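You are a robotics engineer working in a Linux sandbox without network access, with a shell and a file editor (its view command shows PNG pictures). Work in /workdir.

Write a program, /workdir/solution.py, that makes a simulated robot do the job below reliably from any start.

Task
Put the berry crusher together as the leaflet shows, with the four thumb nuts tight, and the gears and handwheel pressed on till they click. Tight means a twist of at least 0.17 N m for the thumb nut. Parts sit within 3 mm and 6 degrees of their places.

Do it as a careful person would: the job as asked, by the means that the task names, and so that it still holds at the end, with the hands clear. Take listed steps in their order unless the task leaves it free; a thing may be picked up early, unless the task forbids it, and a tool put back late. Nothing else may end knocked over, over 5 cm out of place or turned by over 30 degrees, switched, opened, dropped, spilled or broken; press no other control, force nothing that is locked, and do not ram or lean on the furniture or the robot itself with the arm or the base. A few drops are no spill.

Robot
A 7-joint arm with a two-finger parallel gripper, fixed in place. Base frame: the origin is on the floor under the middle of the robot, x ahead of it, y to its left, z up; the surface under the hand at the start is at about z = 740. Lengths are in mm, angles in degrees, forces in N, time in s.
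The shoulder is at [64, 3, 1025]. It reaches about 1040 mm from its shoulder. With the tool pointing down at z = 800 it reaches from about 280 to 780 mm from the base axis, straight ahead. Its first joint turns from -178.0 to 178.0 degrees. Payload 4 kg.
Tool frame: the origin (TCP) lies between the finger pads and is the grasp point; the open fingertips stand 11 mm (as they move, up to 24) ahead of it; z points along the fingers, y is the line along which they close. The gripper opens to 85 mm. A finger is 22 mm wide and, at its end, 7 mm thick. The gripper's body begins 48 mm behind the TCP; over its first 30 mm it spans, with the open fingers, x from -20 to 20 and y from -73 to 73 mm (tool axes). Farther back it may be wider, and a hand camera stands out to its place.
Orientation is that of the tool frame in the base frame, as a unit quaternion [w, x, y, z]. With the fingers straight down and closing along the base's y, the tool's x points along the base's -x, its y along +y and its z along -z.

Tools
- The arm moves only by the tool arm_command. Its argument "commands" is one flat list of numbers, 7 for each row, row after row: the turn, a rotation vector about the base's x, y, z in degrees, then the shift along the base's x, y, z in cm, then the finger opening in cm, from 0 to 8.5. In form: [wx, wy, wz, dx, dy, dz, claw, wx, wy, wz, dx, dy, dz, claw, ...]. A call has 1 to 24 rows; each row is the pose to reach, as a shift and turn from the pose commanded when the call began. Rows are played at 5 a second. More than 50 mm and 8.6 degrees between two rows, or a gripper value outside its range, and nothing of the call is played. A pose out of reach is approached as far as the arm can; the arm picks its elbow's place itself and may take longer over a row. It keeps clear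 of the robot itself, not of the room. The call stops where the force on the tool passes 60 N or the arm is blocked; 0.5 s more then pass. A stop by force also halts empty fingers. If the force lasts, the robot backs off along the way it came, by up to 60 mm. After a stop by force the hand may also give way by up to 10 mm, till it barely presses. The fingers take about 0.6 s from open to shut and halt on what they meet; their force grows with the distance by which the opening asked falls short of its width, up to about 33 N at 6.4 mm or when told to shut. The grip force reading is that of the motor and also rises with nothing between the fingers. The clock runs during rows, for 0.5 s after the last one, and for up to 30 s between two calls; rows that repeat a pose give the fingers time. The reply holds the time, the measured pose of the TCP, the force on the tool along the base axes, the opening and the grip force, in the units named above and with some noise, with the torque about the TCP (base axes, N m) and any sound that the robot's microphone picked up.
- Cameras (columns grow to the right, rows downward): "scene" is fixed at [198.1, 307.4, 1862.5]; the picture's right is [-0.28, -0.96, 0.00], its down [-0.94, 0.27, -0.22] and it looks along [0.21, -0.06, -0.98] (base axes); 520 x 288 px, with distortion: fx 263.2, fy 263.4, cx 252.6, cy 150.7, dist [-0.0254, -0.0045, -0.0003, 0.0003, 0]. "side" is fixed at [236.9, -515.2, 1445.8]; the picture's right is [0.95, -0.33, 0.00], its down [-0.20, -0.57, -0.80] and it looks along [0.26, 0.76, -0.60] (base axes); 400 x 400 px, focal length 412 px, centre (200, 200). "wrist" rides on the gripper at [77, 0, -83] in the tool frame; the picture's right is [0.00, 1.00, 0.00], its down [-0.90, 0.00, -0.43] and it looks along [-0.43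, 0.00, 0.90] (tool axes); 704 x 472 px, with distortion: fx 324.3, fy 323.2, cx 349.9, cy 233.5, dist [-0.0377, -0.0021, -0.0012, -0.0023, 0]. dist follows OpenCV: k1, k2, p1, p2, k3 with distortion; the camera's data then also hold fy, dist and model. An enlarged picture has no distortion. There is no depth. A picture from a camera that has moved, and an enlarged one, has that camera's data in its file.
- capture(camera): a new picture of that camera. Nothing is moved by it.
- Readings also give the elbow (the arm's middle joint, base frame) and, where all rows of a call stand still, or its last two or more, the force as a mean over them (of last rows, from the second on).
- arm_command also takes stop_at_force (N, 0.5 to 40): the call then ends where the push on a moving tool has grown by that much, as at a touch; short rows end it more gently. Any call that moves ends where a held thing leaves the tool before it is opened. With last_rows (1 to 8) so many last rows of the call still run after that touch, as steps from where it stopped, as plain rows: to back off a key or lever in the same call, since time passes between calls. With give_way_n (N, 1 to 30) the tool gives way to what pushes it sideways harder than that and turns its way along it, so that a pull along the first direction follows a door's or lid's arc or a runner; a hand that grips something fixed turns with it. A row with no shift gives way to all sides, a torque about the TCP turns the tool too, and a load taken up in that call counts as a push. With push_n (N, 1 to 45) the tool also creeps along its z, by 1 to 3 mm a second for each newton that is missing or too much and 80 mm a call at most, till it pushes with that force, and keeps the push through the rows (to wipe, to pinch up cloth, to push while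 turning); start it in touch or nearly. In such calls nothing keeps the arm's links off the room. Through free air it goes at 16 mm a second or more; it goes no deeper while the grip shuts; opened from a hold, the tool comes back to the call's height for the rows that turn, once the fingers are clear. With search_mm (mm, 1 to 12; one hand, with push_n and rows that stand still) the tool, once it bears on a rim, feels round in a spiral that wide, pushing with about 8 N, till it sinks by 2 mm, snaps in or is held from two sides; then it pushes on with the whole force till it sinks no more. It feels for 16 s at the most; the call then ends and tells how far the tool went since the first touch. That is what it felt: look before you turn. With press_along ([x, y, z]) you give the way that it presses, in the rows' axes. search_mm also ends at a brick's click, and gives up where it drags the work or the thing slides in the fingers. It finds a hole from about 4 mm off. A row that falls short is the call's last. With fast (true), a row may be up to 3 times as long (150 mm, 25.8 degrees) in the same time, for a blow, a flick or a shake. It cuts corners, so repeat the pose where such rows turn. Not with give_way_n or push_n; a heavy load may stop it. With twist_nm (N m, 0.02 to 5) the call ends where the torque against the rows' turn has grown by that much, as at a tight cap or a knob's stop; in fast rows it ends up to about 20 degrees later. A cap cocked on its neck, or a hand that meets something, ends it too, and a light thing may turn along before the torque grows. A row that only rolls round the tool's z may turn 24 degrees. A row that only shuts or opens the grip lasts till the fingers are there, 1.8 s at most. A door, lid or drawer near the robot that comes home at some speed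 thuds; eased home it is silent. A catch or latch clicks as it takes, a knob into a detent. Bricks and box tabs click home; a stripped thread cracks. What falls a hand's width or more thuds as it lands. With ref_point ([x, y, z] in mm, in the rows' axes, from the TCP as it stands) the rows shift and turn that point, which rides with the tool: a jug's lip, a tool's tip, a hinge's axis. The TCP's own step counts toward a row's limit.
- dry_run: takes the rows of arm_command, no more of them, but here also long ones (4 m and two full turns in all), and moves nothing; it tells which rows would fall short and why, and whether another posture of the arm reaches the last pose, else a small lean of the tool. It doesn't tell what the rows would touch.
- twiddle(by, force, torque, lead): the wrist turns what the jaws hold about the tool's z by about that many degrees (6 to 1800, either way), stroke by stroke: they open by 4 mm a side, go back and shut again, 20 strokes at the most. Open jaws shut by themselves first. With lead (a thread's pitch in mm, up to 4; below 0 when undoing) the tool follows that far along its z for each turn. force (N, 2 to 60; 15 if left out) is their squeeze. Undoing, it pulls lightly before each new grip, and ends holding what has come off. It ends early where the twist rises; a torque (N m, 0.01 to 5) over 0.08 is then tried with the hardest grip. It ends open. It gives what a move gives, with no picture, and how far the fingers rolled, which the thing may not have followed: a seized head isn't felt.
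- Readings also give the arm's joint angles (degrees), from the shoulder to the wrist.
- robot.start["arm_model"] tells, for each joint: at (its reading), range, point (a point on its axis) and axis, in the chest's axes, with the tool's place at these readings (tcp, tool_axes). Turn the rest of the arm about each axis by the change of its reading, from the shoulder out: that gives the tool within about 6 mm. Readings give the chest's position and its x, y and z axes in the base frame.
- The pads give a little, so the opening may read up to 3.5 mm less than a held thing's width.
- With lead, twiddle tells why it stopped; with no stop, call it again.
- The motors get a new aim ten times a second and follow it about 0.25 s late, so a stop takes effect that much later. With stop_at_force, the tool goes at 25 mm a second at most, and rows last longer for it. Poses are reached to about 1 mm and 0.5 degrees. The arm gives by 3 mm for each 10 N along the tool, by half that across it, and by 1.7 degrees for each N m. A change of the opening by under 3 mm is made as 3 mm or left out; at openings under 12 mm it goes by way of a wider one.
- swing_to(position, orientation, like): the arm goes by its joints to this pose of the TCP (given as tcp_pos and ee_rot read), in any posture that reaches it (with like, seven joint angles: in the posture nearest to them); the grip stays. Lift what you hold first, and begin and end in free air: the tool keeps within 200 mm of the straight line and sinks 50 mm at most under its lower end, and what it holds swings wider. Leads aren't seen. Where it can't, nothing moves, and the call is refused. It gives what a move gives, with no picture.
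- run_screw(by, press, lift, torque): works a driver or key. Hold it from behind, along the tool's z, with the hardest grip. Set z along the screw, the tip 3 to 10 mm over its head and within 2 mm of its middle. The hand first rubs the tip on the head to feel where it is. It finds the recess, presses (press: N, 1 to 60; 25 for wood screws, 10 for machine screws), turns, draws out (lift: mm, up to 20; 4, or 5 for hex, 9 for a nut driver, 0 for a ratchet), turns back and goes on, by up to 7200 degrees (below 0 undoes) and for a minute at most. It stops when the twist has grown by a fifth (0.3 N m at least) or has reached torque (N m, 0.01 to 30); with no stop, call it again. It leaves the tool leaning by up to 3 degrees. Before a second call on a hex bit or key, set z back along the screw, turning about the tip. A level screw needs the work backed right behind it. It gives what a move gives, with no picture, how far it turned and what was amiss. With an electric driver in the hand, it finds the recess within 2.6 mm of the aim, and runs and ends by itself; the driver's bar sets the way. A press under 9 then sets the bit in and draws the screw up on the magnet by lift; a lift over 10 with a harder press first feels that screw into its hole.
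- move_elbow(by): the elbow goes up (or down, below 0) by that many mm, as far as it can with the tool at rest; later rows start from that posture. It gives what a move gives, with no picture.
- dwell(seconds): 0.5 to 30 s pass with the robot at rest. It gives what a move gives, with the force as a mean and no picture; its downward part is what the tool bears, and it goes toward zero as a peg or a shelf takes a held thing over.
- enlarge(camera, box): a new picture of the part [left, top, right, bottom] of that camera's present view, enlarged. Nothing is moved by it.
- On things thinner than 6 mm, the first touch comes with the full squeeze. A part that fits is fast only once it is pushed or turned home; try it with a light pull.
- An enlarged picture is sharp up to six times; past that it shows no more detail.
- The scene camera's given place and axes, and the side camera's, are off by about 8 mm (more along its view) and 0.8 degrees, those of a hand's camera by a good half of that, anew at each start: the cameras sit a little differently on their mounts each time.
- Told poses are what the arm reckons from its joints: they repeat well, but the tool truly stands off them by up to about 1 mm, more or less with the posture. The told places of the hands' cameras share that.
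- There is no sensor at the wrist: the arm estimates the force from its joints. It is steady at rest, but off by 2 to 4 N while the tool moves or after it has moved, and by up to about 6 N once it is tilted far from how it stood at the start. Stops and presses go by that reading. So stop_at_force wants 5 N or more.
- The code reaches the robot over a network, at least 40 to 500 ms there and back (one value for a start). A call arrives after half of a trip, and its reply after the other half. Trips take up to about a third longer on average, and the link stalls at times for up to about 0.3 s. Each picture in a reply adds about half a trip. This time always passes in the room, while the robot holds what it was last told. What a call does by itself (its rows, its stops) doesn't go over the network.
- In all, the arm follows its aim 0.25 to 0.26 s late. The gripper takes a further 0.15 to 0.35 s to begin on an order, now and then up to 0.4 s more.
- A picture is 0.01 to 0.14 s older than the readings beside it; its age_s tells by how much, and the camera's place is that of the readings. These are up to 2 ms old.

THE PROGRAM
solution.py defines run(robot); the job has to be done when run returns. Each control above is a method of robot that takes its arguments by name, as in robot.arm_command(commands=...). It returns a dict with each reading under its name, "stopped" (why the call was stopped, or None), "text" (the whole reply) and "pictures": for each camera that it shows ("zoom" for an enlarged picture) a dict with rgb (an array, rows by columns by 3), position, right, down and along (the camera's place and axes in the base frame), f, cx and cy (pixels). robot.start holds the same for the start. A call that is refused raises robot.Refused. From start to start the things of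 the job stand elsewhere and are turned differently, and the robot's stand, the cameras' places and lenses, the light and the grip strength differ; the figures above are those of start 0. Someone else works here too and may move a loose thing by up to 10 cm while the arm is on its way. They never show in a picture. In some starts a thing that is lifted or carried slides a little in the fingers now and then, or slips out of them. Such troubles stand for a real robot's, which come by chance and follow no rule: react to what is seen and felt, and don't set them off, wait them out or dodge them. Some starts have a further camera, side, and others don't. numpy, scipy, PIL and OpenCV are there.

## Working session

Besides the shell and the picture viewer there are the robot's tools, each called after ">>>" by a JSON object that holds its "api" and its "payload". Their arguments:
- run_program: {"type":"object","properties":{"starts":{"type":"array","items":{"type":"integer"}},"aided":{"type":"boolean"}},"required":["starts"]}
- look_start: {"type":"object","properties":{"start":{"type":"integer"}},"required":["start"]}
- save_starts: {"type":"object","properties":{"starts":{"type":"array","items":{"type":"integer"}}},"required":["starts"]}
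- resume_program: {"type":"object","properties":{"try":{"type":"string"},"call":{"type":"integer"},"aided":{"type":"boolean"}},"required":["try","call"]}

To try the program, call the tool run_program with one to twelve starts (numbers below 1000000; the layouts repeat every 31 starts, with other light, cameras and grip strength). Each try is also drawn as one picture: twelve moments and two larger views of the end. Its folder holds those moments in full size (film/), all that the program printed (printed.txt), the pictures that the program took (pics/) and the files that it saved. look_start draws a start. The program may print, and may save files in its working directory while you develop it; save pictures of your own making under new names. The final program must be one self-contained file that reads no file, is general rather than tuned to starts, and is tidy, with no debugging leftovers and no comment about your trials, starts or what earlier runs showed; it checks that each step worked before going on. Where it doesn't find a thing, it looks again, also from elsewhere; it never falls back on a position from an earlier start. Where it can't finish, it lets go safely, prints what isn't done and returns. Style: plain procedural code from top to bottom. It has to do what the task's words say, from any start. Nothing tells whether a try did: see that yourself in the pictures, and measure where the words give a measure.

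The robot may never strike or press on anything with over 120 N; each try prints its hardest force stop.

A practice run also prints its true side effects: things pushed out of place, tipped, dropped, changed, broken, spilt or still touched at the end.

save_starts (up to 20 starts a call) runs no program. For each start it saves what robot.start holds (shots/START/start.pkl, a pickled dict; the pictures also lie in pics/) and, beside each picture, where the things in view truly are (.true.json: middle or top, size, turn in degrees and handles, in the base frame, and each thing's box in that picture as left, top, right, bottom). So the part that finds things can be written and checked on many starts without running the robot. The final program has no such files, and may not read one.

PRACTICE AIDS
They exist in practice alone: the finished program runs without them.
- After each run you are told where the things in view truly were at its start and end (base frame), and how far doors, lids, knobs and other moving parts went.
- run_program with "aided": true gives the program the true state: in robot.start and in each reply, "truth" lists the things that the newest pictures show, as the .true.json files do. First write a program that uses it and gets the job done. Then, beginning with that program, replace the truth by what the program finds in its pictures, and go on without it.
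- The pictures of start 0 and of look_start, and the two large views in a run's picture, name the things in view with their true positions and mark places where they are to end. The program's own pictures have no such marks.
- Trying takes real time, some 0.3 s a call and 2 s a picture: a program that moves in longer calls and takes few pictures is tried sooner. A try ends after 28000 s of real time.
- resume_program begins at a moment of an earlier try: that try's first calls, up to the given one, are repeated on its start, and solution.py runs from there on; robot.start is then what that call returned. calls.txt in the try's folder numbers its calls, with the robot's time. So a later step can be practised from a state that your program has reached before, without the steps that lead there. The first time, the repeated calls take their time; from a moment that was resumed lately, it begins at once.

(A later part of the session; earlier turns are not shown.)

```bash
cd /workdir && cat src/50_motion.py src/60_find.py src/65_detect.py
```

```text
# ---------------------------------------------------------------- moving the arm

class Trouble(Exception):
    """A step did not go as it should."""


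def take_readings(reply):
    if 'tcp_pos' in reply:
        w, x, y, z = reply['ee_rot']
        S.tool = pose(reply['tcp_pos'], Rotation.from_quat([x, y, z, w]).as_matrix())
        S.force, S.moment = np.array(reply['contact_force'], float), np.array(reply['moment'], float)
        S.width = reply['width']
        S.joints = np.array(reply['joint angles'], float)
    if any(line.startswith('heard') and ('snap' in line or 'click' in line) for line in reply['text'].splitlines()):
        S.snapped = True
    return reply


def read_arm(start):
    arm = start['arm_model']
    shoulder, elbow, wrist = (np.array(arm['point'][i]) for i in (1, 3, 5))
    S.shoulder = np.array(start['chest position']) + (*arm['point'][0][:2], shoulder[2])
    S.upper_arm, S.forearm, S.hand = norm(elbow - shoulder), norm(wrist - elbow), norm(arm['tcp'] - wrist)


def posture(T):
    """Joint angles for a tool pose with the elbow up, and the reach (mm) that is left to spare."""
    wrist = T[:3, 3] - S.hand * T[:3, 2] - S.shoulder
    a, b, d = S.upper_arm, S.forearm, norm(wrist)
    lift = np.degrees(np.arccos(np.clip((a * a + d * d - b * b) / (2 * a * d), -1, 1)))
    bend = np.degrees(np.arccos(np.clip((d * d - a * a - b * b) / (2 * a * b), -1, 1)))
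    swing, lean = heading(wrist), angle_between(wrist, Z) - lift
    M = (rotation(Z * swing) @ rotation(Y * (lean + bend))).T @ T[:3, :3] @ rotation(Z * 180)
    roll, pitch = -heading(M[:, 2]), angle_between(M[:, 2], Z)
    if abs(roll) > 90 and pitch < 40:
        roll, pitch = wrap(roll + 180), -pitch
    spin = -heading((rotation(Y * -pitch) @ rotation(Z * roll) @ M)[:, 0])
    return np.array([swing, lean, 0, bend, roll, pitch, spin]), a + b - d


def strain(T):
    """Zero for a comfortable pose, growing toward the arm's limits; infinite beyond them."""
    q, spare = posture(T)
    if spare < 6 or q[3] > 141 or abs(q[4]) > 135 or abs(q[5]) > 113 or abs(q[6]) > 168 or abs(q[0]) > 168:
        return np.inf
    return float(np.sum(np.maximum([(35 - spare) / 15, (q[3] - 132) / 8, (q[5] - 100) / 12, (abs(q[6]) - 145) / 20,
                                    (20 - q[5]) / 20 * min(1, abs(q[4]) / 20)], 0)))


def hand_pose(place, roll, lean=(0, 0)):
    """A tool pose by its roll (0: camera outward) and its lean (outward, to the left) from straight down."""
    bearing = heading(np.asarray(place) - S.shoulder)
    return pose(place, rotation(Z * bearing) @ rotation((lean[1], -lean[0], 0)) @ rotation(Z * roll) @ rotation(X * 180))


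def tool_pose(q):
    """The tool's pose in a posture with the elbow up."""
    swing, lean, _, bend, roll, pitch, spin = q
    upper, fore = (rotation(Z * swing) @ rotation(Y * angle) for angle in (lean, lean + bend))
    axes = fore @ rotation(Z * -roll) @ rotation(Y * pitch) @ rotation(Z * (180 - spin))
    return pose(S.shoulder + S.upper_arm * upper[:, 2] + S.forearm * fore[:, 2] + S.hand * axes[:, 2], axes)


def line(start, end, step=45.0, angle=8.0):
    """Poses along the straight way from one tool pose to another."""
    offset, spin = end[:3, 3] - start[:3, 3], rotation_vector(end[:3, :3] @ start[:3, :3].T)
    count = int(max(1, np.ceil(norm(offset) / step), np.ceil(norm(spin) / angle)))
    return [pose(start[:3, 3] + offset * t, rotation(spin * t) @ start[:3, :3]) for t in np.arange(1, count + 1) / count]


def raised(T, by):
    return shift(z=by) @ T


def play(poses, **options):
    """Run through tool poses at the present opening; gives the last reply."""
    for first in range(0, len(poses), 20):
        chunk = poses[first:first + 20]
        rows = [[*rotation_vector(T[:3, :3] @ S.aim[:3, :3].T), *(T[:3, 3] - S.aim[:3, 3]) / 10, S.opening / 10]
                for T in chunk]
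        reply = take_readings(S.robot.arm_command(commands=np.round(rows, 4).ravel().tolist(), **options))
        cut_short = reply['stopped'] or 'out of reach' in reply['text']
        S.aim = S.tool if cut_short else chunk[-1]
        if cut_short:
            break
    return reply


def go(*targets, step=45.0, **options):
    """Straight moves through free air."""
    poses = [S.aim]
    for T in targets:
        poses += line(poses[-1], T, step)
    reply = play(poses[1:] + poses[-1:], **options)
    if not options and not reply['stopped'] and 3 < norm(S.tool[:3, 3] - targets[-1][:3, 3]) < 40:
        log('   resync', S.tool[:3, 3] - targets[-1][:3, 3], S.force)
        S.aim = S.tool
        reply = play(line(S.aim, targets[-1], step) + [targets[-1]], **options)
    if reply['stopped'] or norm(S.tool[:3, 3] - targets[-1][:3, 3]) > 8:
        raise Trouble(f"the hand did not get through ({reply['stopped'] or 'out of reach'})")


def set_opening(opening):
    S.opening = float(np.clip(opening, 0, 85))
    return play([S.aim] * 3)


def within_reach(T):
    """The pose itself, or the nearest one toward the shoulder that the arm can take."""
    for _ in range(60):
        if posture(T)[1] >= 12:
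            break
        T = pose(-5 * direction(heading(T[:3, 3] - S.shoulder))) @ T
    return T


def lifted(T, level):
    """The pose raised toward a level, as far as the wrist allows."""
    poses = (within_reach(raised(T, up)) for up in np.arange(level - T[2, 3], 0, -20))
    return next((P for P in poses if abs(posture(P)[0][5]) < 112), T)


def arc(start, end):
    """Poses on the way that the joints take, which keeps all of them within their ranges."""
    a, b = posture(start)[0], posture(end)[0]
    near = S.joints[6] + (S.joints[4] - a[4]) * np.cos(np.radians(a[5]))
    a[6] = near + wrap(a[6] - near)
    count = int(norm((b - a) * (2, 2, 0, 1.5, 1, 1, 1)) / 7) + 1
    return [tool_pose(a + (b - a) * t) for t in np.arange(1, count + 1) / count]


def swing(T):
    """Go to a pose in free air in the posture with the elbow up."""
    x, y, z, w = Rotation.from_matrix(T[:3, :3]).as_quat().tolist()
    take_readings(S.robot.swing_to(position=T[:3, 3].tolist(), orientation=[w, x, y, z], like=posture(T)[0].tolist()))
    S.aim = S.tool


def creep(T, way, run, tolerance):
    """Come to a pose along a way in short steps, aiming off sideways as far as the arm's friction asks.

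    Gives that offset.
    """
    offset = np.zeros(3)
    for _ in range(4):
        for left in np.linspace(run, 0, 4):
            P = pose(-way * left) @ T
            go(pose(offset) @ P)
            error = P[:3, 3] - S.tool[:3, 3]
            error -= way * (error @ way)
            if left:
                offset = (offset + 0.6 * error * (left < run)).clip(-2, 2)
        if norm(error) < tolerance:
            break
        offset = (offset + 0.6 * error).clip(-2, 2)
    return offset


# ---------------------------------------------------------------- looking

def wrist_view(picture):
    view = make_view(picture)
    view.T = view.told @ S.mount_error
    view.tool, view.width = S.tool, S.width
    view.cover = placed_planes([(n, d + 1.2) for n, d in map(planes_of, finger_solids(S.width))], S.tool)
    return view


def look():
    return wrist_view(S.robot.capture(camera='wrist')['pictures']['wrist'])


def look_closely():
    """The part of the wrist camera's view that lies beside the fingers, enlarged twice."""
    return wrist_view(S.robot.enlarge(camera='wrist', box=[176, 46, 528, 282])['pictures']['zoom'])


def viewpoint(target, distance, roll, lean=(0, 0)):
    """A tool pose from which the camera sees the target beside the fingers."""
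    sight = rotation(Y * -13) @ Z * distance + S.mount[:3, 3]
    T = hand_pose(target, roll, lean)
    for _ in range(6):
        T = hand_pose(target - T[:3, :3] @ sight, roll, lean)
    return T


def colour_mask(view, colour):
    """Pixels of a plain colour, once the light's tint and strength are taken out."""
    r, g, b = np.moveaxis((view.tone + 3) / S.tint, -1, 0)
    beige = (abs(r / g - 1.09) < 0.06) & (abs(b / g - 0.8) < 0.05) & (g > 70)
    light = np.percentile(g[beige], 70) if beige.mean() > 0.02 else 150
    tests = {'green': lambda: (g > 1.22 * r) & (g > 1.08 * b) & (g > 16),
             'red': lambda: (r > 1.7 * g) & (g < 1.45 * b) & (r > 0.3 * light),
             'blue': lambda: (b > 1.35 * r) & (b > 1.1 * g) & (b > 0.23 * light),
             'bronze': lambda: (r > 1.2 * g) & (r < 2.2 * g) & (g > 1.55 * b) & (r > 0.27 * light),
             'black': lambda: (g < 0.7 * light) & (b > 0.84 * g) & (r < 1.25 * g) & (g < 1.12 * r) & (b < 1.2 * r),
             'paper': lambda: (g > 0.8 * light) & (b > 0.85 * g) & (b < g) & (r < 1.15 * g),
             'beige': lambda: beige & (g > 0.6 * light)}
    return tests[colour]().astype(np.uint8)


def green_patch(view):
    """The middle of the largest green patch that could be the frame, or None."""
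    mask = cv2.morphologyEx(colour_mask(view, 'green'), cv2.MORPH_CLOSE, np.ones((5, 5)))
    best = (3000, None)
    for contour in cv2.findContours(mask, cv2.RETR_EXTERNAL, cv2.CHAIN_APPROX_SIMPLE)[0]:
        outline = on_level(view, contour, S.bench + 30)[:, :2].astype(np.float32)
        middle, sides, _ = cv2.minAreaRect(outline)
        area = cv2.contourArea(outline)
        if area > best[0] and max(sides) < 400 and 250 < norm(middle - S.shoulder[:2]) < 900:
            best = (area, np.array([*middle, S.bench + 50]))
    return best[1]


def flat_motions(T):
    return twists(T, (X, Y), (Z,))


def frame_in(view):
    """The frame's pose, but for half a turn, from one view; None if it is not there."""
    middle = green_patch(view)
    if middle is None:
        return None
    model = S.kinds['frame'].model
    guesses = [flat_pose(*middle[:2], S.bench, yaw) for yaw in range(0, 180, 10)]
    T = max((coarse_fit([view], model, G, flat_motions(G), (28, 28, 5)) for G in guesses), key=lambda fit: fit[1])[0]
    T = coarse_fit([view], model, T, twists(T, (X, Y, Z), (Z,)), (4, 4, 8, 2))[0]
    T, met = fine_fit([view], model, T, twists(T, (X, Y, Z), (Z,)), spreads=(3, 2, 1.5, 1, 0.7))
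    return T if met > 0.45 else None


def sweep_poses():
    return [hand_pose(S.shoulder * (1, 1, 0) + 480 * direction(bearing) + (S.bench + 380) * Z, 90)
            for bearing in (30, 60, 90, 120, 0, -30, -60, -90)]


def find_frame():
    """Take up a posture with the elbow up over the green frame and find its pose roughly."""
    pictures = S.robot.start['pictures']
    patches = [green_patch(make_view(pictures[name])) for name in ('scene', 'wrist', 'side') if name in pictures]
    hints = [within_reach(viewpoint(p, 350, 90)) for p in patches if p is not None]
    for T in hints + sweep_poses():
        try:
            if abs(wrap(S.joints[2])) > 30 or S.joints[1] < 0:
                swing(T)
            travel(T, 300)
        except S.robot.Refused:
            continue
        patch = green_patch(look())
        if patch is not None:
            travel(within_reach(viewpoint(patch, 320, 90)), 250)
            frame = frame_in(look())
            if frame is not None:
                return frame
    raise Trouble('the frame was not found')


def adjust_camera(views, frame):
    """Solve for the camera's true place on the hand, and for the frame, from views all round the frame."""
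    model = S.kinds['frame'].model
    located = []
    for view in views:
        motions = twists(raised(frame, 60), (X, Y, Z), (Z,))
        T = coarse_fit([view], model, frame, motions[:3], (14, 14, 14))[0]
        T = coarse_fit([view], model, T, motions, (3, 3, 4, 2))[0]
        T, met = fine_fit([view], model, T, twists(raised(T, 60), (X, Y, Z), (X, Y, Z)), spreads=(2, 1.5, 1, .7, .5, .4))
        if met > 0.5:
            located.append((view.told, inverse(view.T) @ T))
    if len(located) < 4:
        raise Trouble('the frame was not seen from enough sides')
    corners = np.array([(x, y, z) for x in (-70, 70) for y in (-70, 70) for z in (0, 100)], float)

    def misfit(x):
        error, F = pose(x[:3], rotation(x[3:6])), flat_pose(*x[6:])
        gaps = [(apply(told @ error @ seen, corners) - apply(F, corners)).ravel() for told, seen in located]
        return np.concatenate(gaps + [x[:3] / 5, x[3:6], [(x[8] - S.bench) / 2]])

    x = least_squares(misfit, np.r_[np.zeros(6), frame[:3, 3], heading(frame[:3, 0])], loss='soft_l1', f_scale=0.5).x
    if np.median(abs(misfit(x))) > 0.8:
        raise Trouble('the views of the frame disagree')
    return pose(x[:3], rotation(x[3:6])), flat_pose(*x[6:])


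def lettering(views, frame):
    """How white the base plate is where its word FRONT should be."""
    points = apply(frame, [(x, y, 5) for x in np.arange(-18, 18, 0.7) for y in np.arange(-83, -76, 0.7)])
    solids = placed_planes(S.kinds['frame'].model.planes, frame)
    shares = []
    for view in views:
        pixels = project(view, points)
        seen = in_picture(view, pixels) & ~hidden(solids + view.cover, points + 0.3 * Z, view.T[:3, 3])
        if seen.sum() > 150:
            shares.append(np.ptp(np.percentile(sample(view.tone, pixels[seen][None])[0, :, 0], (10, 90))))
    return np.median(shares) if shares else 0.0


def bench_tint(views):
    """How the light tints things, told by the beige bench round the frame."""
    places = np.array([S.frame[:3, 3] + radius * direction(a) for radius in (150, 180, 210) for a in range(0, 360, 3)])
    pixels = [project(view, places) for view in views]
    colours = np.vstack([sample(view.tone, p[None])[0, in_picture(view, p)] + 3 for view, p in zip(views, pixels)])
    colours = colours[colours[:, 1] > np.median(colours[:, 1]) * 0.8]
    return (np.median(colours / colours[:, 1:2], axis=0) / (1.09, 1, 0.8)).astype(np.float32)


def calibrate():
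    frame = find_frame()
    middle = frame[:3, 3] + 55 * Z
    views = []
    for distance, roll, lean in ((300, 150, (22, 0)), (235, 90, (5, 0)), (290, 90, (12, -25)), (260, 0, (12, 0)),
                                 (290, -90, (12, 25)), (235, -90, (5, 0)), (270, -150, (8, 0))):
        poses = (viewpoint(middle, distance, roll, (lean[0] + more, lean[1])) for more in (0, 8, 16, 24))
        T = next((T for T in poses if strain(T) < np.inf), None)
        if T is not None:
            travel(T, 180)
            views.append(look())
    S.mount_error, frame = adjust_camera(views, frame)
    for view in views:
        view.T = view.told @ S.mount_error
    S.frame = max((frame, frame @ turn(Z, 180)), key=lambda F: lettering(views, F))
    S.bench = S.frame[2, 3]
    S.mount = S.mount @ S.mount_error
    S.tint = bench_tint(views)


def survey_views(radius, distance, roll):
    """Overlapping pictures of the bench, swept round the shoulder on both sides of the frame."""
    middle = heading(S.frame[:3, 3] - S.shoulder)
    views = []
    for offset in range(-72, 73, 16):
        target = S.shoulder * (1, 1, 0) + radius * direction(middle + offset) + S.bench * Z
        travel(within_reach(viewpoint(target, distance, roll)), 300, opening=85)
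        views.append(look())
    return views


def begin(robot):
    S.robot = robot
    take_readings(robot.start)
    read_arm(robot.start)
    S.aim, S.opening = S.tool, 85.0
    S.bench = 740.0
    S.tint = np.ones(3, np.float32)
    S.kinds, S.hands, S.things, S.held, S.lost_near = make_kinds(), {}, [], None, None
    S.mount = inverse(S.tool) @ make_view(robot.start['pictures']['wrist']).told
    S.mount_error, S.snapped, S.channels = np.eye(4), False, []


# ---------------------------------------------------------------- finding the loose parts

CELL, PRESENT, FOUND = 2.0, 0.4, 0.45
SWEEPS = ((570, 450, 90), (430, 400, 75), (700, 420, 105))


def open_pixels(view):
    """Pixels that the hand does not hide."""
    mask = np.ones(view.rgb.shape[:2], np.uint8)
    for solid in hand_solids(view.width)[:8]:
        corners = project(view, apply(view.tool, solid.reshape(-1, 3)))
        cv2.fillConvexPoly(mask, cv2.convexHull(corners[corners[:, 0] > -9000].astype(np.int32)), 0)
    return cv2.erode(mask, np.ones((9, 9)))


def level_maps(views, places, colour):
    """What the views agree on at a level grid of places: edges in eight directions, a colour, and bare bench."""
    total, weights = np.zeros((10, *places.shape[:2]), np.float32), np.full(places.shape[:2], 0.01, np.float32)
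    for view in views:
        rows, columns = (np.flatnonzero(abs(along - eye) < 420)
                         for along, eye in ((places[:, 0, 1], view.T[1, 3]), (places[0, :, 0], view.T[0, 3])))
        if min(len(rows), len(columns)) < 5:
            continue
        window = np.s_[..., rows[0]:rows[-1], columns[0]:columns[-1]]
        near = places[window[1:]]
        pixels = project(view, near)
        steepness = unit(view.T[:3, 3] - near)[..., 2] ** 8
        weight = (in_picture(view, pixels, 6) * sample(open_pixels(view), pixels) * steepness).astype(np.float32)
        total[window] += weight * np.array(edge_channels(sample(view.tone, pixels), view.grain) + [
            sample(colour_mask(view, colour), pixels) if colour else np.ones_like(weight),
            sample(colour_mask(view, 'beige'), pixels)], np.float32)
        weights[window] += weight
    total /= weights
    return total


def gathered(maps, layers, offsets):
    """For every cell, the mean of the given layers at the given offsets (mm) from it."""
    cells = np.rint(offsets[:, :2] / CELL).astype(int)
    total = np.zeros(maps.shape[1:], np.float32)
    rows, columns = total.shape
    for layer, (u, v) in zip(layers, cells):
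        if abs(u) < columns and abs(v) < rows:
            total[max(0, -v):rows - max(0, v), max(0, -u):columns - max(0, u)] += \
                maps[layer, max(0, v):rows + min(0, v), max(0, u):columns + min(0, u)]
    return total / len(cells)


def thinned(items, count):
    return items[np.linspace(0, len(items) - 1, min(count, len(items))).astype(int)]


def colour_points(kind):
    """Points of a thing, on the level of its outline, that should show its colour."""
    x, y = np.meshgrid(*np.linspace(kind.model.low[:2], kind.model.high[:2], 23).T)
    points = np.column_stack([x.ravel(), y.ravel(), np.full(x.size, max(kind.level - 1.5, 1.5))])
    return thinned(points[inside(kind.model.planes, points, -1)], 41)


def candidates(kind, views, middle, reach, count):
    """The likeliest poses of a kind of thing at rest on the bench, within reach of a middle."""
    model = kind.model
    outline = thinned(np.flatnonzero((abs(model.points[:, 2] - kind.level) < 0.1) & (abs(model.tangents[:, 2]) < 0.1)), 71)
    size = np.linalg.norm(model.points[outline, :2], axis=1).max()
    steps = np.arange(-reach - size, reach + size, CELL)
    places = np.stack(np.broadcast_arrays(middle[0] + steps, middle[1] + steps[:, None], S.bench + kind.rest + kind.level), -1)
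    maps = level_maps(views, places, kind.colour)
    yaws = np.linspace(0, kind.period, int(kind.period * min(size, 100) / 220) + 1, endpoint=False)
    best, best_yaw, patch = np.zeros(maps.shape[1:]), np.zeros(maps.shape[1:]), colour_points(kind)
    for yaw in yaws if kind.name != 'wheel' else [0]:
        R = turn(Z, yaw)
        score = gathered(maps, channel_of(apply(R, np.cross(model.tangents[outline], Z))), apply(R, model.points[outline]))
        if kind.colour:
            score *= gathered(maps, [8] * len(patch), apply(R, patch))
        best_yaw[score > best] = yaw
        best = np.maximum(best, score)
    best *= np.minimum(3 * ndimage.uniform_filter(maps[9], int((2 * size + 40) / CELL)), 1)
    best *= np.linalg.norm(places[..., :2] - middle[:2], axis=2) < reach
    peaks = np.argwhere((best == ndimage.maximum_filter(best, 11)) & (best > 0.02))
    poses = (flat_pose(*places[v, u, :2], S.bench + kind.rest, best_yaw[v, u])
             for v, u in sorted(peaks, key=lambda peak: -best[tuple(peak)]))
    return [T for T, _ in zip((T for T in poses if not overlaps(kind, T)), range(count))]


def footprint(kind, T):
    return cv2.convexHull(apply(T, kind.model.corners)[:, :2].astype(np.float32))


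def overlaps(kind, T):
    """Whether a thing in this pose would stand where one of the known things stands."""
    own = footprint(kind, T)
    others = [footprint(thing.kind, thing.T) for thing in S.things if thing.kind.name != 'rack']
    return any(cv2.intersectConvexConvex(own, other)[0] > 0.25 * min(cv2.contourArea(own), cv2.contourArea(other))
               for other in others)


def cover_for(T, but=None):
    """The solids of the known things near a pose."""
    return [plane for thing in S.things if thing is not but and thing is not S.held and norm(thing.T[:2, 3] - T[:2, 3]) < 260
            for plane in placed_planes(thing.kind.model.walls, thing.T)]


def colour_share(kind, views, T):
    shares = []
    for view in views:
        pixels = project(view, apply(T, colour_points(kind)))[None]
        seen = (in_picture(view, pixels) * sample(open_pixels(view), pixels)) > 0
        shares += list(sample(colour_mask(view, kind.colour), pixels)[seen]) if kind.colour else [1]
    return np.mean(shares) if shares else 0.0


def period_of(kind, T):
    """The turn on the bench that repeats the shape of a thing in this pose; zero if it is round."""
    return kind.period if abs(T[2, 2]) > 0.97 else 360


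def rest_motions(kind, T):
    return twists(pose(T[:3, 3]), (X, Y), (Z,) if period_of(kind, T) else ())


def confirm(kind, views, T):
    """Fit a candidate to the views that see it best; gives its pose and a score from 0 to 1."""
    def sight(view):
        pixels = project(view, apply(T, thinned(kind.model.points, 30)))[None]
        return np.mean(in_picture(view, pixels) * sample(open_pixels(view), pixels)) * unit(view.T[:3, 3] - T[:3, 3])[2]
    views = sorted(views, key=sight)[-3:]
    size = abs(kind.model.points[:, :2]).max()
    spins = range(0, 360, 20) if kind.name == 'wheel' else (0, 180) if 'roller' in kind.name else (0,)
    spans = (30, 30, 5) if kind.name == 'leaflet' else (5, 5, 10 if kind.name == 'wheel' else 300 / size)
    motions = rest_motions(kind, T)
    T = max((coarse_fit(views, kind.model, T @ turn(Z, spin), motions, spans[:len(motions)]) for spin in spins),
            key=lambda fit: fit[1])[0]
    T, met = fine_fit(views, kind.model, T, rest_motions(kind, T), spreads=(3, 2, 1.5, 1, 1))
    return T, met * (1.5 if 'gear' in kind.name else 1) * min(1, 0.2 + 1.3 * colour_share(kind, views, T))


def detect(kind, views, middle, reach, number):
    """Add up to so many things of a kind to the known things; gives them."""
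    fits = [confirm(kind, views, T) for T in candidates(kind, views, middle, reach, number + 3)]
    found = []
    for T, score in sorted(fits, key=lambda fit: -fit[1]):
        log(kind.name, apply(inverse(S.frame), T[:3, 3]).round(), round(heading(T[:3, 0])), round(score, 2), overlaps(kind, T)) if score > 0.25 else None
        if score > 0.4 and len(found) < number and not overlaps(kind, T):
            found.append(SimpleNamespace(kind=kind, T=T, level=T[2, 3], seated=False))
            S.things.append(found[-1])
    return found


def missing(kind):
    return kind.number - sum(thing.kind is kind for thing in S.things)


def survey():
    """Find the leaflet and all the parts."""
    S.things = [SimpleNamespace(kind=S.kinds['frame'], T=S.frame, seated=True)]
    for sweep in SWEEPS:
        kinds = [kind for kind in S.kinds.values() if missing(kind) > 0]
        views = survey_views(*sweep) if kinds else []
        for kind in kinds:
            detect(kind, views, S.frame[:3, 3], 620, missing(kind))
    S.used_bench = cv2.convexHull(np.vstack([footprint(thing.kind, thing.T) for thing in S.things]))
    guards = loose('guard')
    if len(guards) == 2:
        middle = (guards[0].T[:3, 3] + guards[1].T[:3, 3]) / 2
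        S.things.append(SimpleNamespace(kind=S.kinds['rack'], T=pose((*middle[:2], S.bench), guards[0].T[:3, :3]), seated=False))


def loose(name):
    return [thing for thing in S.things if thing.kind.name == name and not thing.seated]
```

```bash
cd /workdir && cat src/67_lost.py src/70_plan.py src/75_handle.py
```

```text
# ---------------------------------------------------------------- finding a part that was moved or has fallen

def new_colour(kind, view):
    """Pixels of a kind's colour that no known thing explains."""
    mask = colour_mask(view, kind.colour)
    for thing in S.things:
        if thing.kind.colour == kind.colour:
            hull = cv2.convexHull(project(view, apply(thing.T, thing.kind.model.corners)).astype(np.int32))
            if hull.min() > -9000:
                cv2.fillConvexPoly(mask, hull, 0)
    return mask


def colour_blobs(kind, views, middle, reach, top):
    """The middles of the blobs in space, up to the height top, on whose colour the views agree; the likeliest first."""
    steps, levels = np.arange(-reach, reach, 4.0), np.arange(3.0, top, 8)
    votes, seen = np.zeros((2, len(levels), len(steps), len(steps)), np.float32)
    for view in views:
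        colour, free = new_colour(kind, view), open_pixels(view)
        for k, z in enumerate(levels):
            pixels = project(view, np.stack(np.broadcast_arrays(middle[0] + steps, middle[1] + steps[:, None], S.bench + z), -1))
            shown = in_picture(view, pixels) * sample(free, pixels)
            votes[k] += shown * sample(colour, pixels)
            seen[k] += shown
    share = ndimage.uniform_filter(votes / np.maximum(seen, 2.4), (1, 2, 2))
    labels, count = ndimage.label(share > 0.55)
    index = np.arange(1, count + 1)
    bulk = ndimage.sum(share ** 4, labels, index) * 4 * 4 * 8 / np.prod(kind.model.high - kind.model.low)
    centres = ndimage.center_of_mass(share ** 8, labels, index)
    return [np.array([middle[0] - reach + 4 * x, middle[1] - reach + 4 * y, S.bench + 3 + 8 * z])
            for size, (z, y, x) in sorted(zip(bulk, centres), key=lambda blob: abs(np.log(blob[0]))) if 0.03 < size < 12]


def leads(kind, views, middle, reach, top):
    """Places, each with a likely turn, where a thing may be: by its upright outline or by its colour."""
    poses = [pose(middle_of(kind, T), T[:3, :3]) for T in candidates(kind, views, middle, reach, 2)]
    blobs = colour_blobs(kind, views, middle, reach, top)[:3] if kind.colour and kind.pinches else []
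    return [pose(blob) for blob in blobs] + [T for T in poses if all(norm(T[:3, 3] - blob) > 6 for blob in blobs)]


def refined(kind, views, T, cover):
    """Fit a thing in all six degrees of freedom; gives the evidence for it, its pose and the share of edges met."""
    motions = twists(pose(middle_of(kind, T)), (X, Y, Z), (X, Y, Z))
    T = coarse_fit(views, kind.model, T, motions[:3], (3, 3, 4), cover)[0]
    T, met = fine_fit(views, kind.model, T, motions, cover, (2.5, 2, 1.5, 1, 1, 0.7, 0.5, 0.5))
    length = sum(visible_edges(view, kind.model, T, cover).weights.sum() for view in views)
    return (met - 0.35) * length, T, met


def locate(kind, views, lead):
    """The best fit of a thing near a lead, on whichever side it lies or leans."""
    model, cover = kind.model, cover_for(lead)
    step = min(30, 1400 / norm(model.high - model.low))
    motions = twists(pose(lead[:3, 3]), (X, Y, Z), (Z,))
    fits = []
    for side in ((-Z, Y, Z) if is_round(kind) else (-Z, Y, X, Z))[:1 if not kind.pinches else 3 if kind.name == 'guard' else 4]:
        M = rest_pose(kind, side)
        M[:3, 3] -= middle_of(kind, M)
        guesses = [coarse_fit(views, model, lead @ turn(Z, yaw) @ M, motions, (9, 9, 12, min(step, period_of(kind, M) + 1) / 2), cover)
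                   for yaw in np.arange(0, period_of(kind, M) or 1, step)]
        fits += [refined(kind, views, T, cover) for T, _ in sorted(guesses, key=lambda fit: -fit[1])[:2]]
    fits.sort(key=lambda fit: -fit[0])
    log('   locate', kind.name, apply(inverse(S.frame), lead[:3, 3]).round(), [(round(f[0]), round(f[2], 2), f[1][2, :3].round(1).tolist()) for f in fits[:4]])
    return fits[0]


def settled(kind, T):
    """The exact pose of a thing that is seen to rest on the bench; else its pose as seen."""
    if 'roller' in kind.name:
        T = T @ turn(X, heading(T[2, [2, 1]]) * -1)
    if kind.name == 'guard' and T[2, 2] < -0.7:
        T = T @ shift(z=40) @ turn(X, 180)
    side = lying_side(kind, T)
    M = rest_pose(kind, side)
    flat = T @ inverse(M)
    if angle_between(flat[:3, 2], Z) < 6 and abs(flat[2, 3] - S.bench) < 2:
        middle = middle_of(kind, T)
        return flat_pose(*middle[:2], S.bench, heading(flat[:3, 0])) @ M
    return T


def inspect(kind, middle):
    """Look at a place from three sides, and add a thing of this kind if it is found near there."""
    middle, views = np.array([*middle[:2], S.bench + 20]), []
    for roll, lean in ((100, (8, -8)), (0, (-4, 0)), (-100, (8, 8))):
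        poses = (viewpoint(middle, 340, roll, (lean[0] + more, lean[1])) for more in (0, 8, 16, 24, -8, -16))
        T = next((T for T in poses if strain(T) < np.inf), None)
        if T is not None:
            travel(T, 180, opening=85)
            views.append(look_closely())
    fits = []
    for lead in leads(kind, views, middle, 150, 150) if len(views) > 1 else ():
        evidence, T, met = locate(kind, views, lead)
        if met > FOUND and colour_share(kind, views, T) > 0.3 and not clashes(kind, T):
            fits.append((evidence, T, met))
            if met > 0.75:
                break
    if fits:
        T = settled(kind, max(fits, key=lambda fit: fit[0])[1])
        log('FOUND', kind.name, apply(inverse(S.frame), middle_of(kind, T)), T[2, :3], max(fits, key=lambda fit: fit[0])[2])
        for view in views: show(view, [(kind.model, T)], cover_for(T))
        S.things.append(SimpleNamespace(kind=kind, T=T, level=T[2, 3], seated=False))


def clashes(kind, T):
    """Whether a thing in this pose would lie well inside a known one or under the bench."""
    points = apply(T, kind.model.points)
    return inside(cover_for(T), points, -1).mean() > 0.2 or points[:, 2].min() < S.bench - 4 or any(
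        other.kind is kind and norm(middle_of(kind, other.T) - middle_of(kind, T)) < 12 for other in S.things)


def find_all(kind):
    """Look for things of a kind that are not where they were: first round about, then all over the bench."""
    places, S.lost_near = [] if S.lost_near is None else [S.lost_near], None
    for sweep in (None,) + SWEEPS:
        if sweep and missing(kind):
            views = survey_views(*sweep)
            places = [T[:3, 3] for T in leads(kind, views, S.frame[:3, 3], 620, 24)][:3] + [S.frame[:3, 3]]
        for place in places:
            if missing(kind):
                inspect(kind, place)


# ---------------------------------------------------------------- choosing grasps

def grasp(point, bearing, tilt, floor, width, cost=0.0, tipping=0.0, past=None):
    """A tool pose in a part's own axes, with the pads on a point and their lowest corner on the level floor.

    The fingers close square to the bearing and tilt about that line; past sets how far that corner lies beyond the point.
    They come in the pose pick and hold in the pose G, which differ where their closing tips the part.
    """
    sin, cos = np.sin(np.radians(tilt)), np.cos(np.radians(tilt))
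    drop = point[2] - floor
    tip = np.array([0, 0, (drop - 11 * abs(sin)) / cos])
    if past is not None:
        tip = np.array([np.sign(tilt) * (past * cos + drop * abs(sin) - 11), 0, drop * cos - past * abs(sin)])
    G, pick = (pose(point) @ turn(Z, bearing) @ turn(X, lean) @ turn(Y, tilt) @ turn(X, 180) @ pose(tip - fingertip(width) * Z)
               for lean in (0, tipping))
    return SimpleNamespace(G=G, pick=pick, width=width, tilt=tilt, cost=cost + abs(tilt) / 25 + abs(tipping) / 6)


def wall_grasps(half_x, half_y, top):
    """Grasps on the four thin walls of an open box."""
    grasps = []
    for side, across, along in ((0, half_y, half_x), (180, half_y, half_x), (90, half_x, half_y), (270, half_x, half_y)):
        for offset, flip, tipping in product((0, -0.3, 0.3, -0.6, 0.6), (1, -1), (0, 8, 16, 24)):
            point = apply(turn(Z, side), (offset * along, across, top - 6))
            grasps += [grasp(point, side + 90 - 90 * flip, tilt, top - 19, 3, 8 * abs(offset), -flip * tipping)
                       for tilt in (0, -8, 8, -16, 16, -25, 25, -35, 35)]
    return grasps


def grasps_for(name):
    tilts = (0, -8, 8, -16, 16, -24, 24, -32, 32, -40, 40)
    if name == 'pan':
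        return wall_grasps(51.4, 68.4, 40)
    if name == 'hopper':
        return wall_grasps(71.7, 64.7, 88)
    if name == 'bearing':
        return [grasp((0, 0, 15), b, t, floor, width, floor / 4 - 1)
                for b, width in ((90, 20.8), (270, 20.8), (0, 36), (180, 36)) for t in tilts for floor in (4, 7.5)]
    if name == 'bar':
        return [grasp((0, y, 10), b, t, floor, 19.6, floor / 4 - 0.75 + abs(y) / 7)
                for b in (90, 270) for t in tilts for floor in (3, 7) for y in (0, -12, 12, -30, 30, -48, 48)]
    if name == 'guard':
        return [grasp((0, 0, 35), b, t, 25, 5.8, abs(t) / 10 + abs(tipping), tipping=tipping)
                for b in (0, 180) for t in tilts for tipping in (0, -5, 5, -10, 10)]
    if name == 'nut':
        return [grasp((0, 0, 13), b, t, floor, 25.1, floor / 4 - 1) for b in range(0, 360, 15) for t in tilts[:9] for floor in (4, 7)]
    if 'roller' in name:
        return [grasp((6, 0, 0), b, t, -10, 39, abs(t) / 12) for b in (0, 180) for t in tilts]
    floor, width = (7.5, 23.4) if name == 'wheel' else (12.8, 24)
    grasps = [grasp((0, 0, 18), b, t, floor, width, past=100 / abs(t) - 0.4 if t else None)
              for b in range(0, 360, 15) for t in (0, -22, 22, -30, 30, -38, 38, -46, 46)]
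    points = S.kinds[name].model.points
    handle = points[points[:, 2] > 25]
    return [g for g in grasps if gap(hand_model(width + 16), apply(inverse(g.G), handle)) > 8]


def hand_model(opening):
    key = round(opening)
    if key not in S.hands:
        S.hands[key] = make_model(hand_solids(key), step=4)
    return S.hands[key]


def gap(model, points):
    """About the least distance from the points to a model, if under 30 mm; below zero inside it."""
    points = points[((points > model.low - 30) & (points < model.high + 30)).all(1)]
    return min([30.0] + [(points @ n.T - d).max(1).min() for n, d in model.planes if len(points)])


def clearance(model, T, but=None):
    """How far a model in this pose stays from the known things."""
    least = 30.0
    for thing in S.things:
        if thing is not but and thing is not S.held:
            M, other = inverse(thing.T) @ T, thing.kind.model
            corners = apply(M, box(*np.column_stack([model.low, model.high]).ravel()).reshape(-1, 3))
            if (corners.min(0) < other.high + 30).all() and (corners.max(0) > other.low - 30).all():
                least = min(least, gap(other, apply(M, model.points)), gap(model, apply(inverse(M), other.points)))
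    return least


def crowding(T, opening, but=None):
    """The price of the hand's nearness to things in a pose; infinite where it would touch."""
    hand = hand_model(opening)
    body = apply(T, hand.points[hand.points[:, 2] < -20])
    room = min(clearance(hand, T, but), body[:, 2].min() - S.bench - 8)
    return 3 * max(0, 1 - room / 6) ** 2 if room > 1 else np.inf


def pick_options(things):
    """Ways to take one of these things off the bench, each with its opening and its price, the cheapest first."""
    queue = []
    for thing in things:
        for g in grasps_for(thing.kind.name):
            T = thing.T @ g.pick
            cost = g.cost + max(strain(T), strain(T @ shift(z=-70)), strain(raised(T, 50)))
            if cost < np.inf:
                queue.append((cost, len(queue), SimpleNamespace(**vars(g), thing=thing, opening=None)))
    heapq.heapify(queue)
    while queue:
        cost, order, option = heapq.heappop(queue)
        if option.opening:
            yield cost, option
            continue
        T = option.thing.T @ option.pick
        middle = apply(option.thing.T, [option.thing.kind.model.corners.mean(0)])
        cost += 1.5 * hidden(cover_for(T, option.thing), middle, (T @ S.mount)[:3, 3])[0]
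        for rank, extra in enumerate((20, 13, 9) if option.width < 10 else (16, 10, 6)):
            price = crowding(T, option.width + extra, option.thing) + 0.4 * rank
            if price < np.inf:
                heapq.heappush(queue, (cost + price, order + rank / 3, SimpleNamespace(**{**vars(option), 'opening': option.width + extra})))
            if price < 0.4 * rank + 0.4:
                break


def best_plan(things, places_for, back=50 * Z):
    """The cheapest pair of a pick and a place to let go; places_for(option) lists part poses with their prices."""
    best, least = None, 25.0
    for cost, option in pick_options(things):
        if cost > least - 1.5:
            break
        places = [(price + max(strain(place @ option.G), strain(pose(back) @ place @ option.G)), place)
                  for place, price in places_for(option)]
        for price, place in sorted(places, key=lambda entry: entry[0]):
            if cost + price < least:
                total = cost + price + crowding(place @ option.G, release_opening(option), option.thing)
                if total < least and crowding(pose(back) @ place @ option.G, option.width, option.thing) < np.inf:
                    best, least = (option, place), total
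    return best


def free_spots(thing):
    """Places on the bench, well within reach, where a thing would stand clear of all others; the best first."""
    others = [footprint(other.kind, other.T) for other in S.things if other is not thing]
    size = np.linalg.norm(thing.kind.model.corners[:, :2], axis=1).max()
    spots = []
    for x, y in product(range(-450, 451, 25), repeat=2):
        spot = tuple(apply(S.frame, (x, y, 0))[:2].tolist())
        radius = norm(spot - S.shoulder[:2])
        if 380 < radius < 640 and cv2.pointPolygonTest(S.used_bench, spot, True) > 0.6 * size:
            room = min(-cv2.pointPolygonTest(other, spot, True) for other in others) - size
            if room > 15:
                spots.append((-min(room, 70) + abs(radius - 520) / 8 + norm(spot - thing.T[:2, 3]) / 10, spot))
    return [spot for _, spot in sorted(spots)]


def plan_aside(thing, places_for, back):
    """A pick and a free place on the bench from which a thing that is hard to take can go to its seat."""
    now = thing.T
    for spot in free_spots(thing)[:40:8]:
        places = []
        for yaw in range(0, 360, 45):
            thing.T = flat_pose(*spot, S.bench + resting_height(thing.kind, np.eye(4)), yaw)
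            if best_plan([thing], places_for, back):
                places.append((thing.T, 0))
        thing.T = now
        plan = best_plan([thing], lambda option: places)
        if plan:
            return plan


def release_opening(option):
    return max(option.width + 5, 13)


def route(T, floor=0.0):
    """The lowest way to a pose, up, round and down, on which the hand and its load stay clear of things."""
    bodies = [(hand_model(S.width if S.held else 85), np.eye(4))] + ([(S.held.kind.model, S.held.grip)] if S.held else [])
    best, most = None, -np.inf
    for level in np.arange(max(S.bench + floor, min(S.aim[2, 3], T[2, 3])), S.bench + floor + 440, 40):
        start = lifted(S.aim, level)
        poses = arc(start, lifted(T, level))
        room = min(min(clearance(model, P @ M), apply(P @ M, model.points)[:, 2].min() - S.bench)
                   for P in [start] + poses for model, M in bodies)
        if room > most:
            best, most = [start] + poses + [T], room
        if room > 18:
            break
    return best


def travel(T, floor=0.0, opening=None):
    """Go to a pose by a clear way; the fingers take a new opening once the hand has risen."""
    poses = route(T, floor)
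    if opening is not None and opening != S.opening:
        go(poses[0])
        S.opening = opening
    go(*poses)


# ---------------------------------------------------------------- taking and carrying

FIRM_GRIP = (0.4, 0.3, 0.4, 0.4, 0.5, 0.4)


def refit(thing, views, span):
    """Fit a thing at rest to new views, within span mm of where it was; false if the last view misses it there."""
    model, cover = thing.kind.model, cover_for(thing.T, thing)
    if len(visible_edges(views[-1], model, thing.T, cover).index) < 20:
        return True
    motions = rest_motions(thing.kind, thing.T)
    spin = min(period_of(thing.kind, thing.T) / 2, 80 * span / abs(model.points).max(), 2 * span)
    T = coarse_fit(views[-1:], model, raised(thing.T, thing.level - thing.T[2, 3]), motions, (span, span, spin)[:len(motions)], cover)[0]
    motions = np.vstack([twists(T, (T[2, :3],)), rest_motions(thing.kind, T)])
    slack = (0.3, 9, 9, 9)[:len(motions)]
    T, met = fine_fit(views[-1:], model, T, motions, cover, slack=slack)
    if met > PRESENT and len(views) > 1:
        T = fine_fit(views, model, raised(T, thing.level - T[2, 3]), motions, cover, (0.7, 0.5, 0.35), slack)[0]
    log('  refit', T[:3, 3] - thing.T[:3, 3], wrap(heading(T[:3, 0]) - heading(thing.T[:3, 0])), 'z', T[2, 3] - thing.level, 'met', met)
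    show(views[-1], [(model, T)], cover)
    if met > PRESENT:
        thing.T = T
    return met > PRESENT


def forget(thing):
    S.things = [other for other in S.things if other is not thing]
    S.lost_near = thing.T[:3, 3]


def pad_pose(tool):
    return tool @ shift(z=fingertip(S.width) - 8)


def holding():
    return S.held is not None and S.width > max(S.held.width - 5, 1.2)


def other_grips(view, model, cover, touched):
    """Fits of the held part as it lay before, slid down, or pushed round by a touch; each with the lead that it needs."""
    pads, before = pad_pose(view.tool), view.tool @ S.held.anchors[-1]
    motions = twists(pads, (X, Y, Z), (X, Y, Z))
    for anchor in S.held.anchors[:-1][:3]:
        yield *fine_fit([view], model, view.tool @ anchor, motions, cover, slack=FIRM_GRIP), 0.03
    down = unit(-pads[2, :3] * (1, 0, 1))
    fallen = coarse_fit([view], model, pose(pads[:3, :3] @ down * 6) @ before, twists(pads, (down,)), (6,), cover)[0]
    yield *fine_fit([view], model, fallen, motions, cover, slack=(1, 0.3, 1, 0.4, 1.5, 0.4)), 0.05
    for spin in (0, -12, 12, -25, 25) if touched else ():
        pushed = displaced(before, motions[4:5], [spin])
        for spans in ((8, 10, 7), (1.5, 2, 2)):
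            pushed = coarse_fit([view], model, pushed, motions[[0, 2, 4]], spans, cover)[0]
        yield *fine_fit([view], model, pushed, motions, cover, slack=(2, 0.3, 2, 0.4, 3, 0.4)), 0.12


def watch_grip(view, touched=False):
    """Measure how the held part lies in the fingers. Only edges that showed before can tell that it has moved."""
    thing, pads = S.held, pad_pose(view.tool)
    if not holding():
        raise Trouble(f'the {thing.kind.name} is not in the fingers')
    model, before = thing.kind.model, view.tool @ thing.anchors[-1]
    cover, motions = cover_for(before), twists(pads, (X, Y, Z), (X, Y, Z))
    T, met = fine_fit([view], model, before, motions, cover, slack=FIRM_GRIP)
    if thing.shown:
        known = SimpleNamespace(**{**vars(model), 'weights': model.weights * np.mean(thing.shown, 0) ** 2})
        kept, met = fine_fit([view], known, before, motions, cover, (0.5, 0.35), FIRM_GRIP)
        rivals = [(rival_met - lead, rival_met, rival) for rival, rival_met, lead in other_grips(view, known, cover, touched or met < 0.5)
                  if rival_met - lead > met and advantage(view, known, rival, kept, cover) > 0.3]
        if rivals:
            log('    moved', met, [r[1] for r in rivals])
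            _, met, T = max(rivals, key=lambda entry: entry[0])
            thing.anchors.append(inverse(view.tool) @ T)
    D = inverse(pads) @ T @ inverse(before) @ pads; log('  grip', D[:3, 3].round(1), rotation_vector(D).round(1), met)
    show(view, [(model, T)], cover)
    edges = matched_edges(view, model, T, 0.35, cover)
    if edges and len(edges.index) >= 20:
        if met < 0.3:
            raise Trouble(f'the {thing.kind.name} is not in the fingers as it should be')
        thing.shown.append(np.mean(thing.shown, 0) if thing.shown else np.zeros(len(model.points)))
        thing.shown[-1][edges.index] = edges.met
    thing.T, thing.grip = T, inverse(view.tool) @ T


def frame_seen(view):
    """The frame's pose as this view shows it, free of what the arm's posture adds."""
    cover = [plane for thing in S.things[1:] if thing.seated or thing is S.held
             for plane in placed_planes(thing.kind.model.planes, thing.T)]
    motions = twists(raised(S.frame, 90), (X, Y, Z), (Z,))
    F, met = fine_fit([view], S.kinds['frame'].model, S.frame, motions, cover, slack=(1, 1, 1, 0.2))
    log('  frame', (inverse(S.frame) @ F)[:3, 3], heading(F[:3, 0]) - heading(S.frame[:3, 0]), met)
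    show(view, [(S.kinds['frame'].model, F)], cover)
    return F if met > 0.3 else S.frame


def take(option):
    """Go to a loose thing, look at it on the way down, grip it and lift it."""
    thing, planned = option.thing, option.thing.T
    views = []

    def target():
        turns = period_of(thing.kind, planned) > 90
        return (thing.T if turns else pose(thing.T[:3, 3], planned[:3, :3])) @ option.pick

    def check(span):
        views.append(look())
        if not refit(thing, views, span):
            forget(thing)
            raise Trouble(f'the {thing.kind.name} is not where it was')

    travel(target() @ shift(z=-70), opening=option.opening)
    check(8)
    go(target() @ shift(z=-32))
    check(2)
    go(target(), step=6, stop_at_force=8)
    check(2)
    set_opening(0)
    log('  closed', S.width, 'off', (inverse(S.tool) @ target())[:3, 3])
    drift = inverse(pad_pose(S.tool)) @ pad_pose(target())
    squared = shift(drift[0, 3], 0, drift[2, 3]) @ turn(Y, rotation_vector(drift)[1])
    thing.grip = pad_pose(np.eye(4)) @ squared @ inverse(pad_pose(target() @ inverse(option.pick) @ option.G)) @ thing.T
    thing.anchors, thing.width, thing.shown, S.held = [thing.grip], option.width, [], thing
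    watch_grip(look())
    go(raised(S.aim, 40), step=15)


def advance(aim, force=8, step=3):
    """Go on to a pose till something is touched."""
    return play(line(S.aim, aim, step) + [aim], stop_at_force=force)


def let_go(opening, back=45):
    thing = S.held
    thing.T = S.tool @ thing.grip
    set_opening(opening)
    S.held = None
    go(S.aim @ shift(z=-back), step=15)
    return thing


def set_down(place):
    """Put the held part on the bench."""
    travel(raised(place, 25) @ inverse(S.held.grip))
    watch_grip(look())
    advance(raised(place, -2) @ inverse(S.held.grip))
    thing = let_go(S.held.width + 14)
    thing.T, thing.level = place, place[2, 3]
    if not refit(thing, [look()], 6):
        forget(thing)


def put_away():
    """Get rid of the held part at a free place on the bench, in about the way that it lies in the fingers."""
    thing = S.held
    places = [flat_pose(*spot, S.bench + resting_height(thing.kind, np.eye(4)), yaw) @ turn(X, roll)
              for spot in free_spots(thing)[:24:4] for yaw in range(0, 360, 30)
              for roll in (range(-60, 61, 20) if 'roller' in thing.kind.name else (0,))]
    tools = [place @ inverse(thing.grip) for place in places]
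    prices = [strain(T) + crowding(T, thing.width + 14) + angle_between(T[:3, 2], -Z) / 20 + k / len(tools)
              for k, T in enumerate(tools)]
    if min(prices, default=np.inf) == np.inf:
        raise Trouble(f'there is no room to put the {thing.kind.name} down')
    set_down(places[int(np.argmin(prices))])
```

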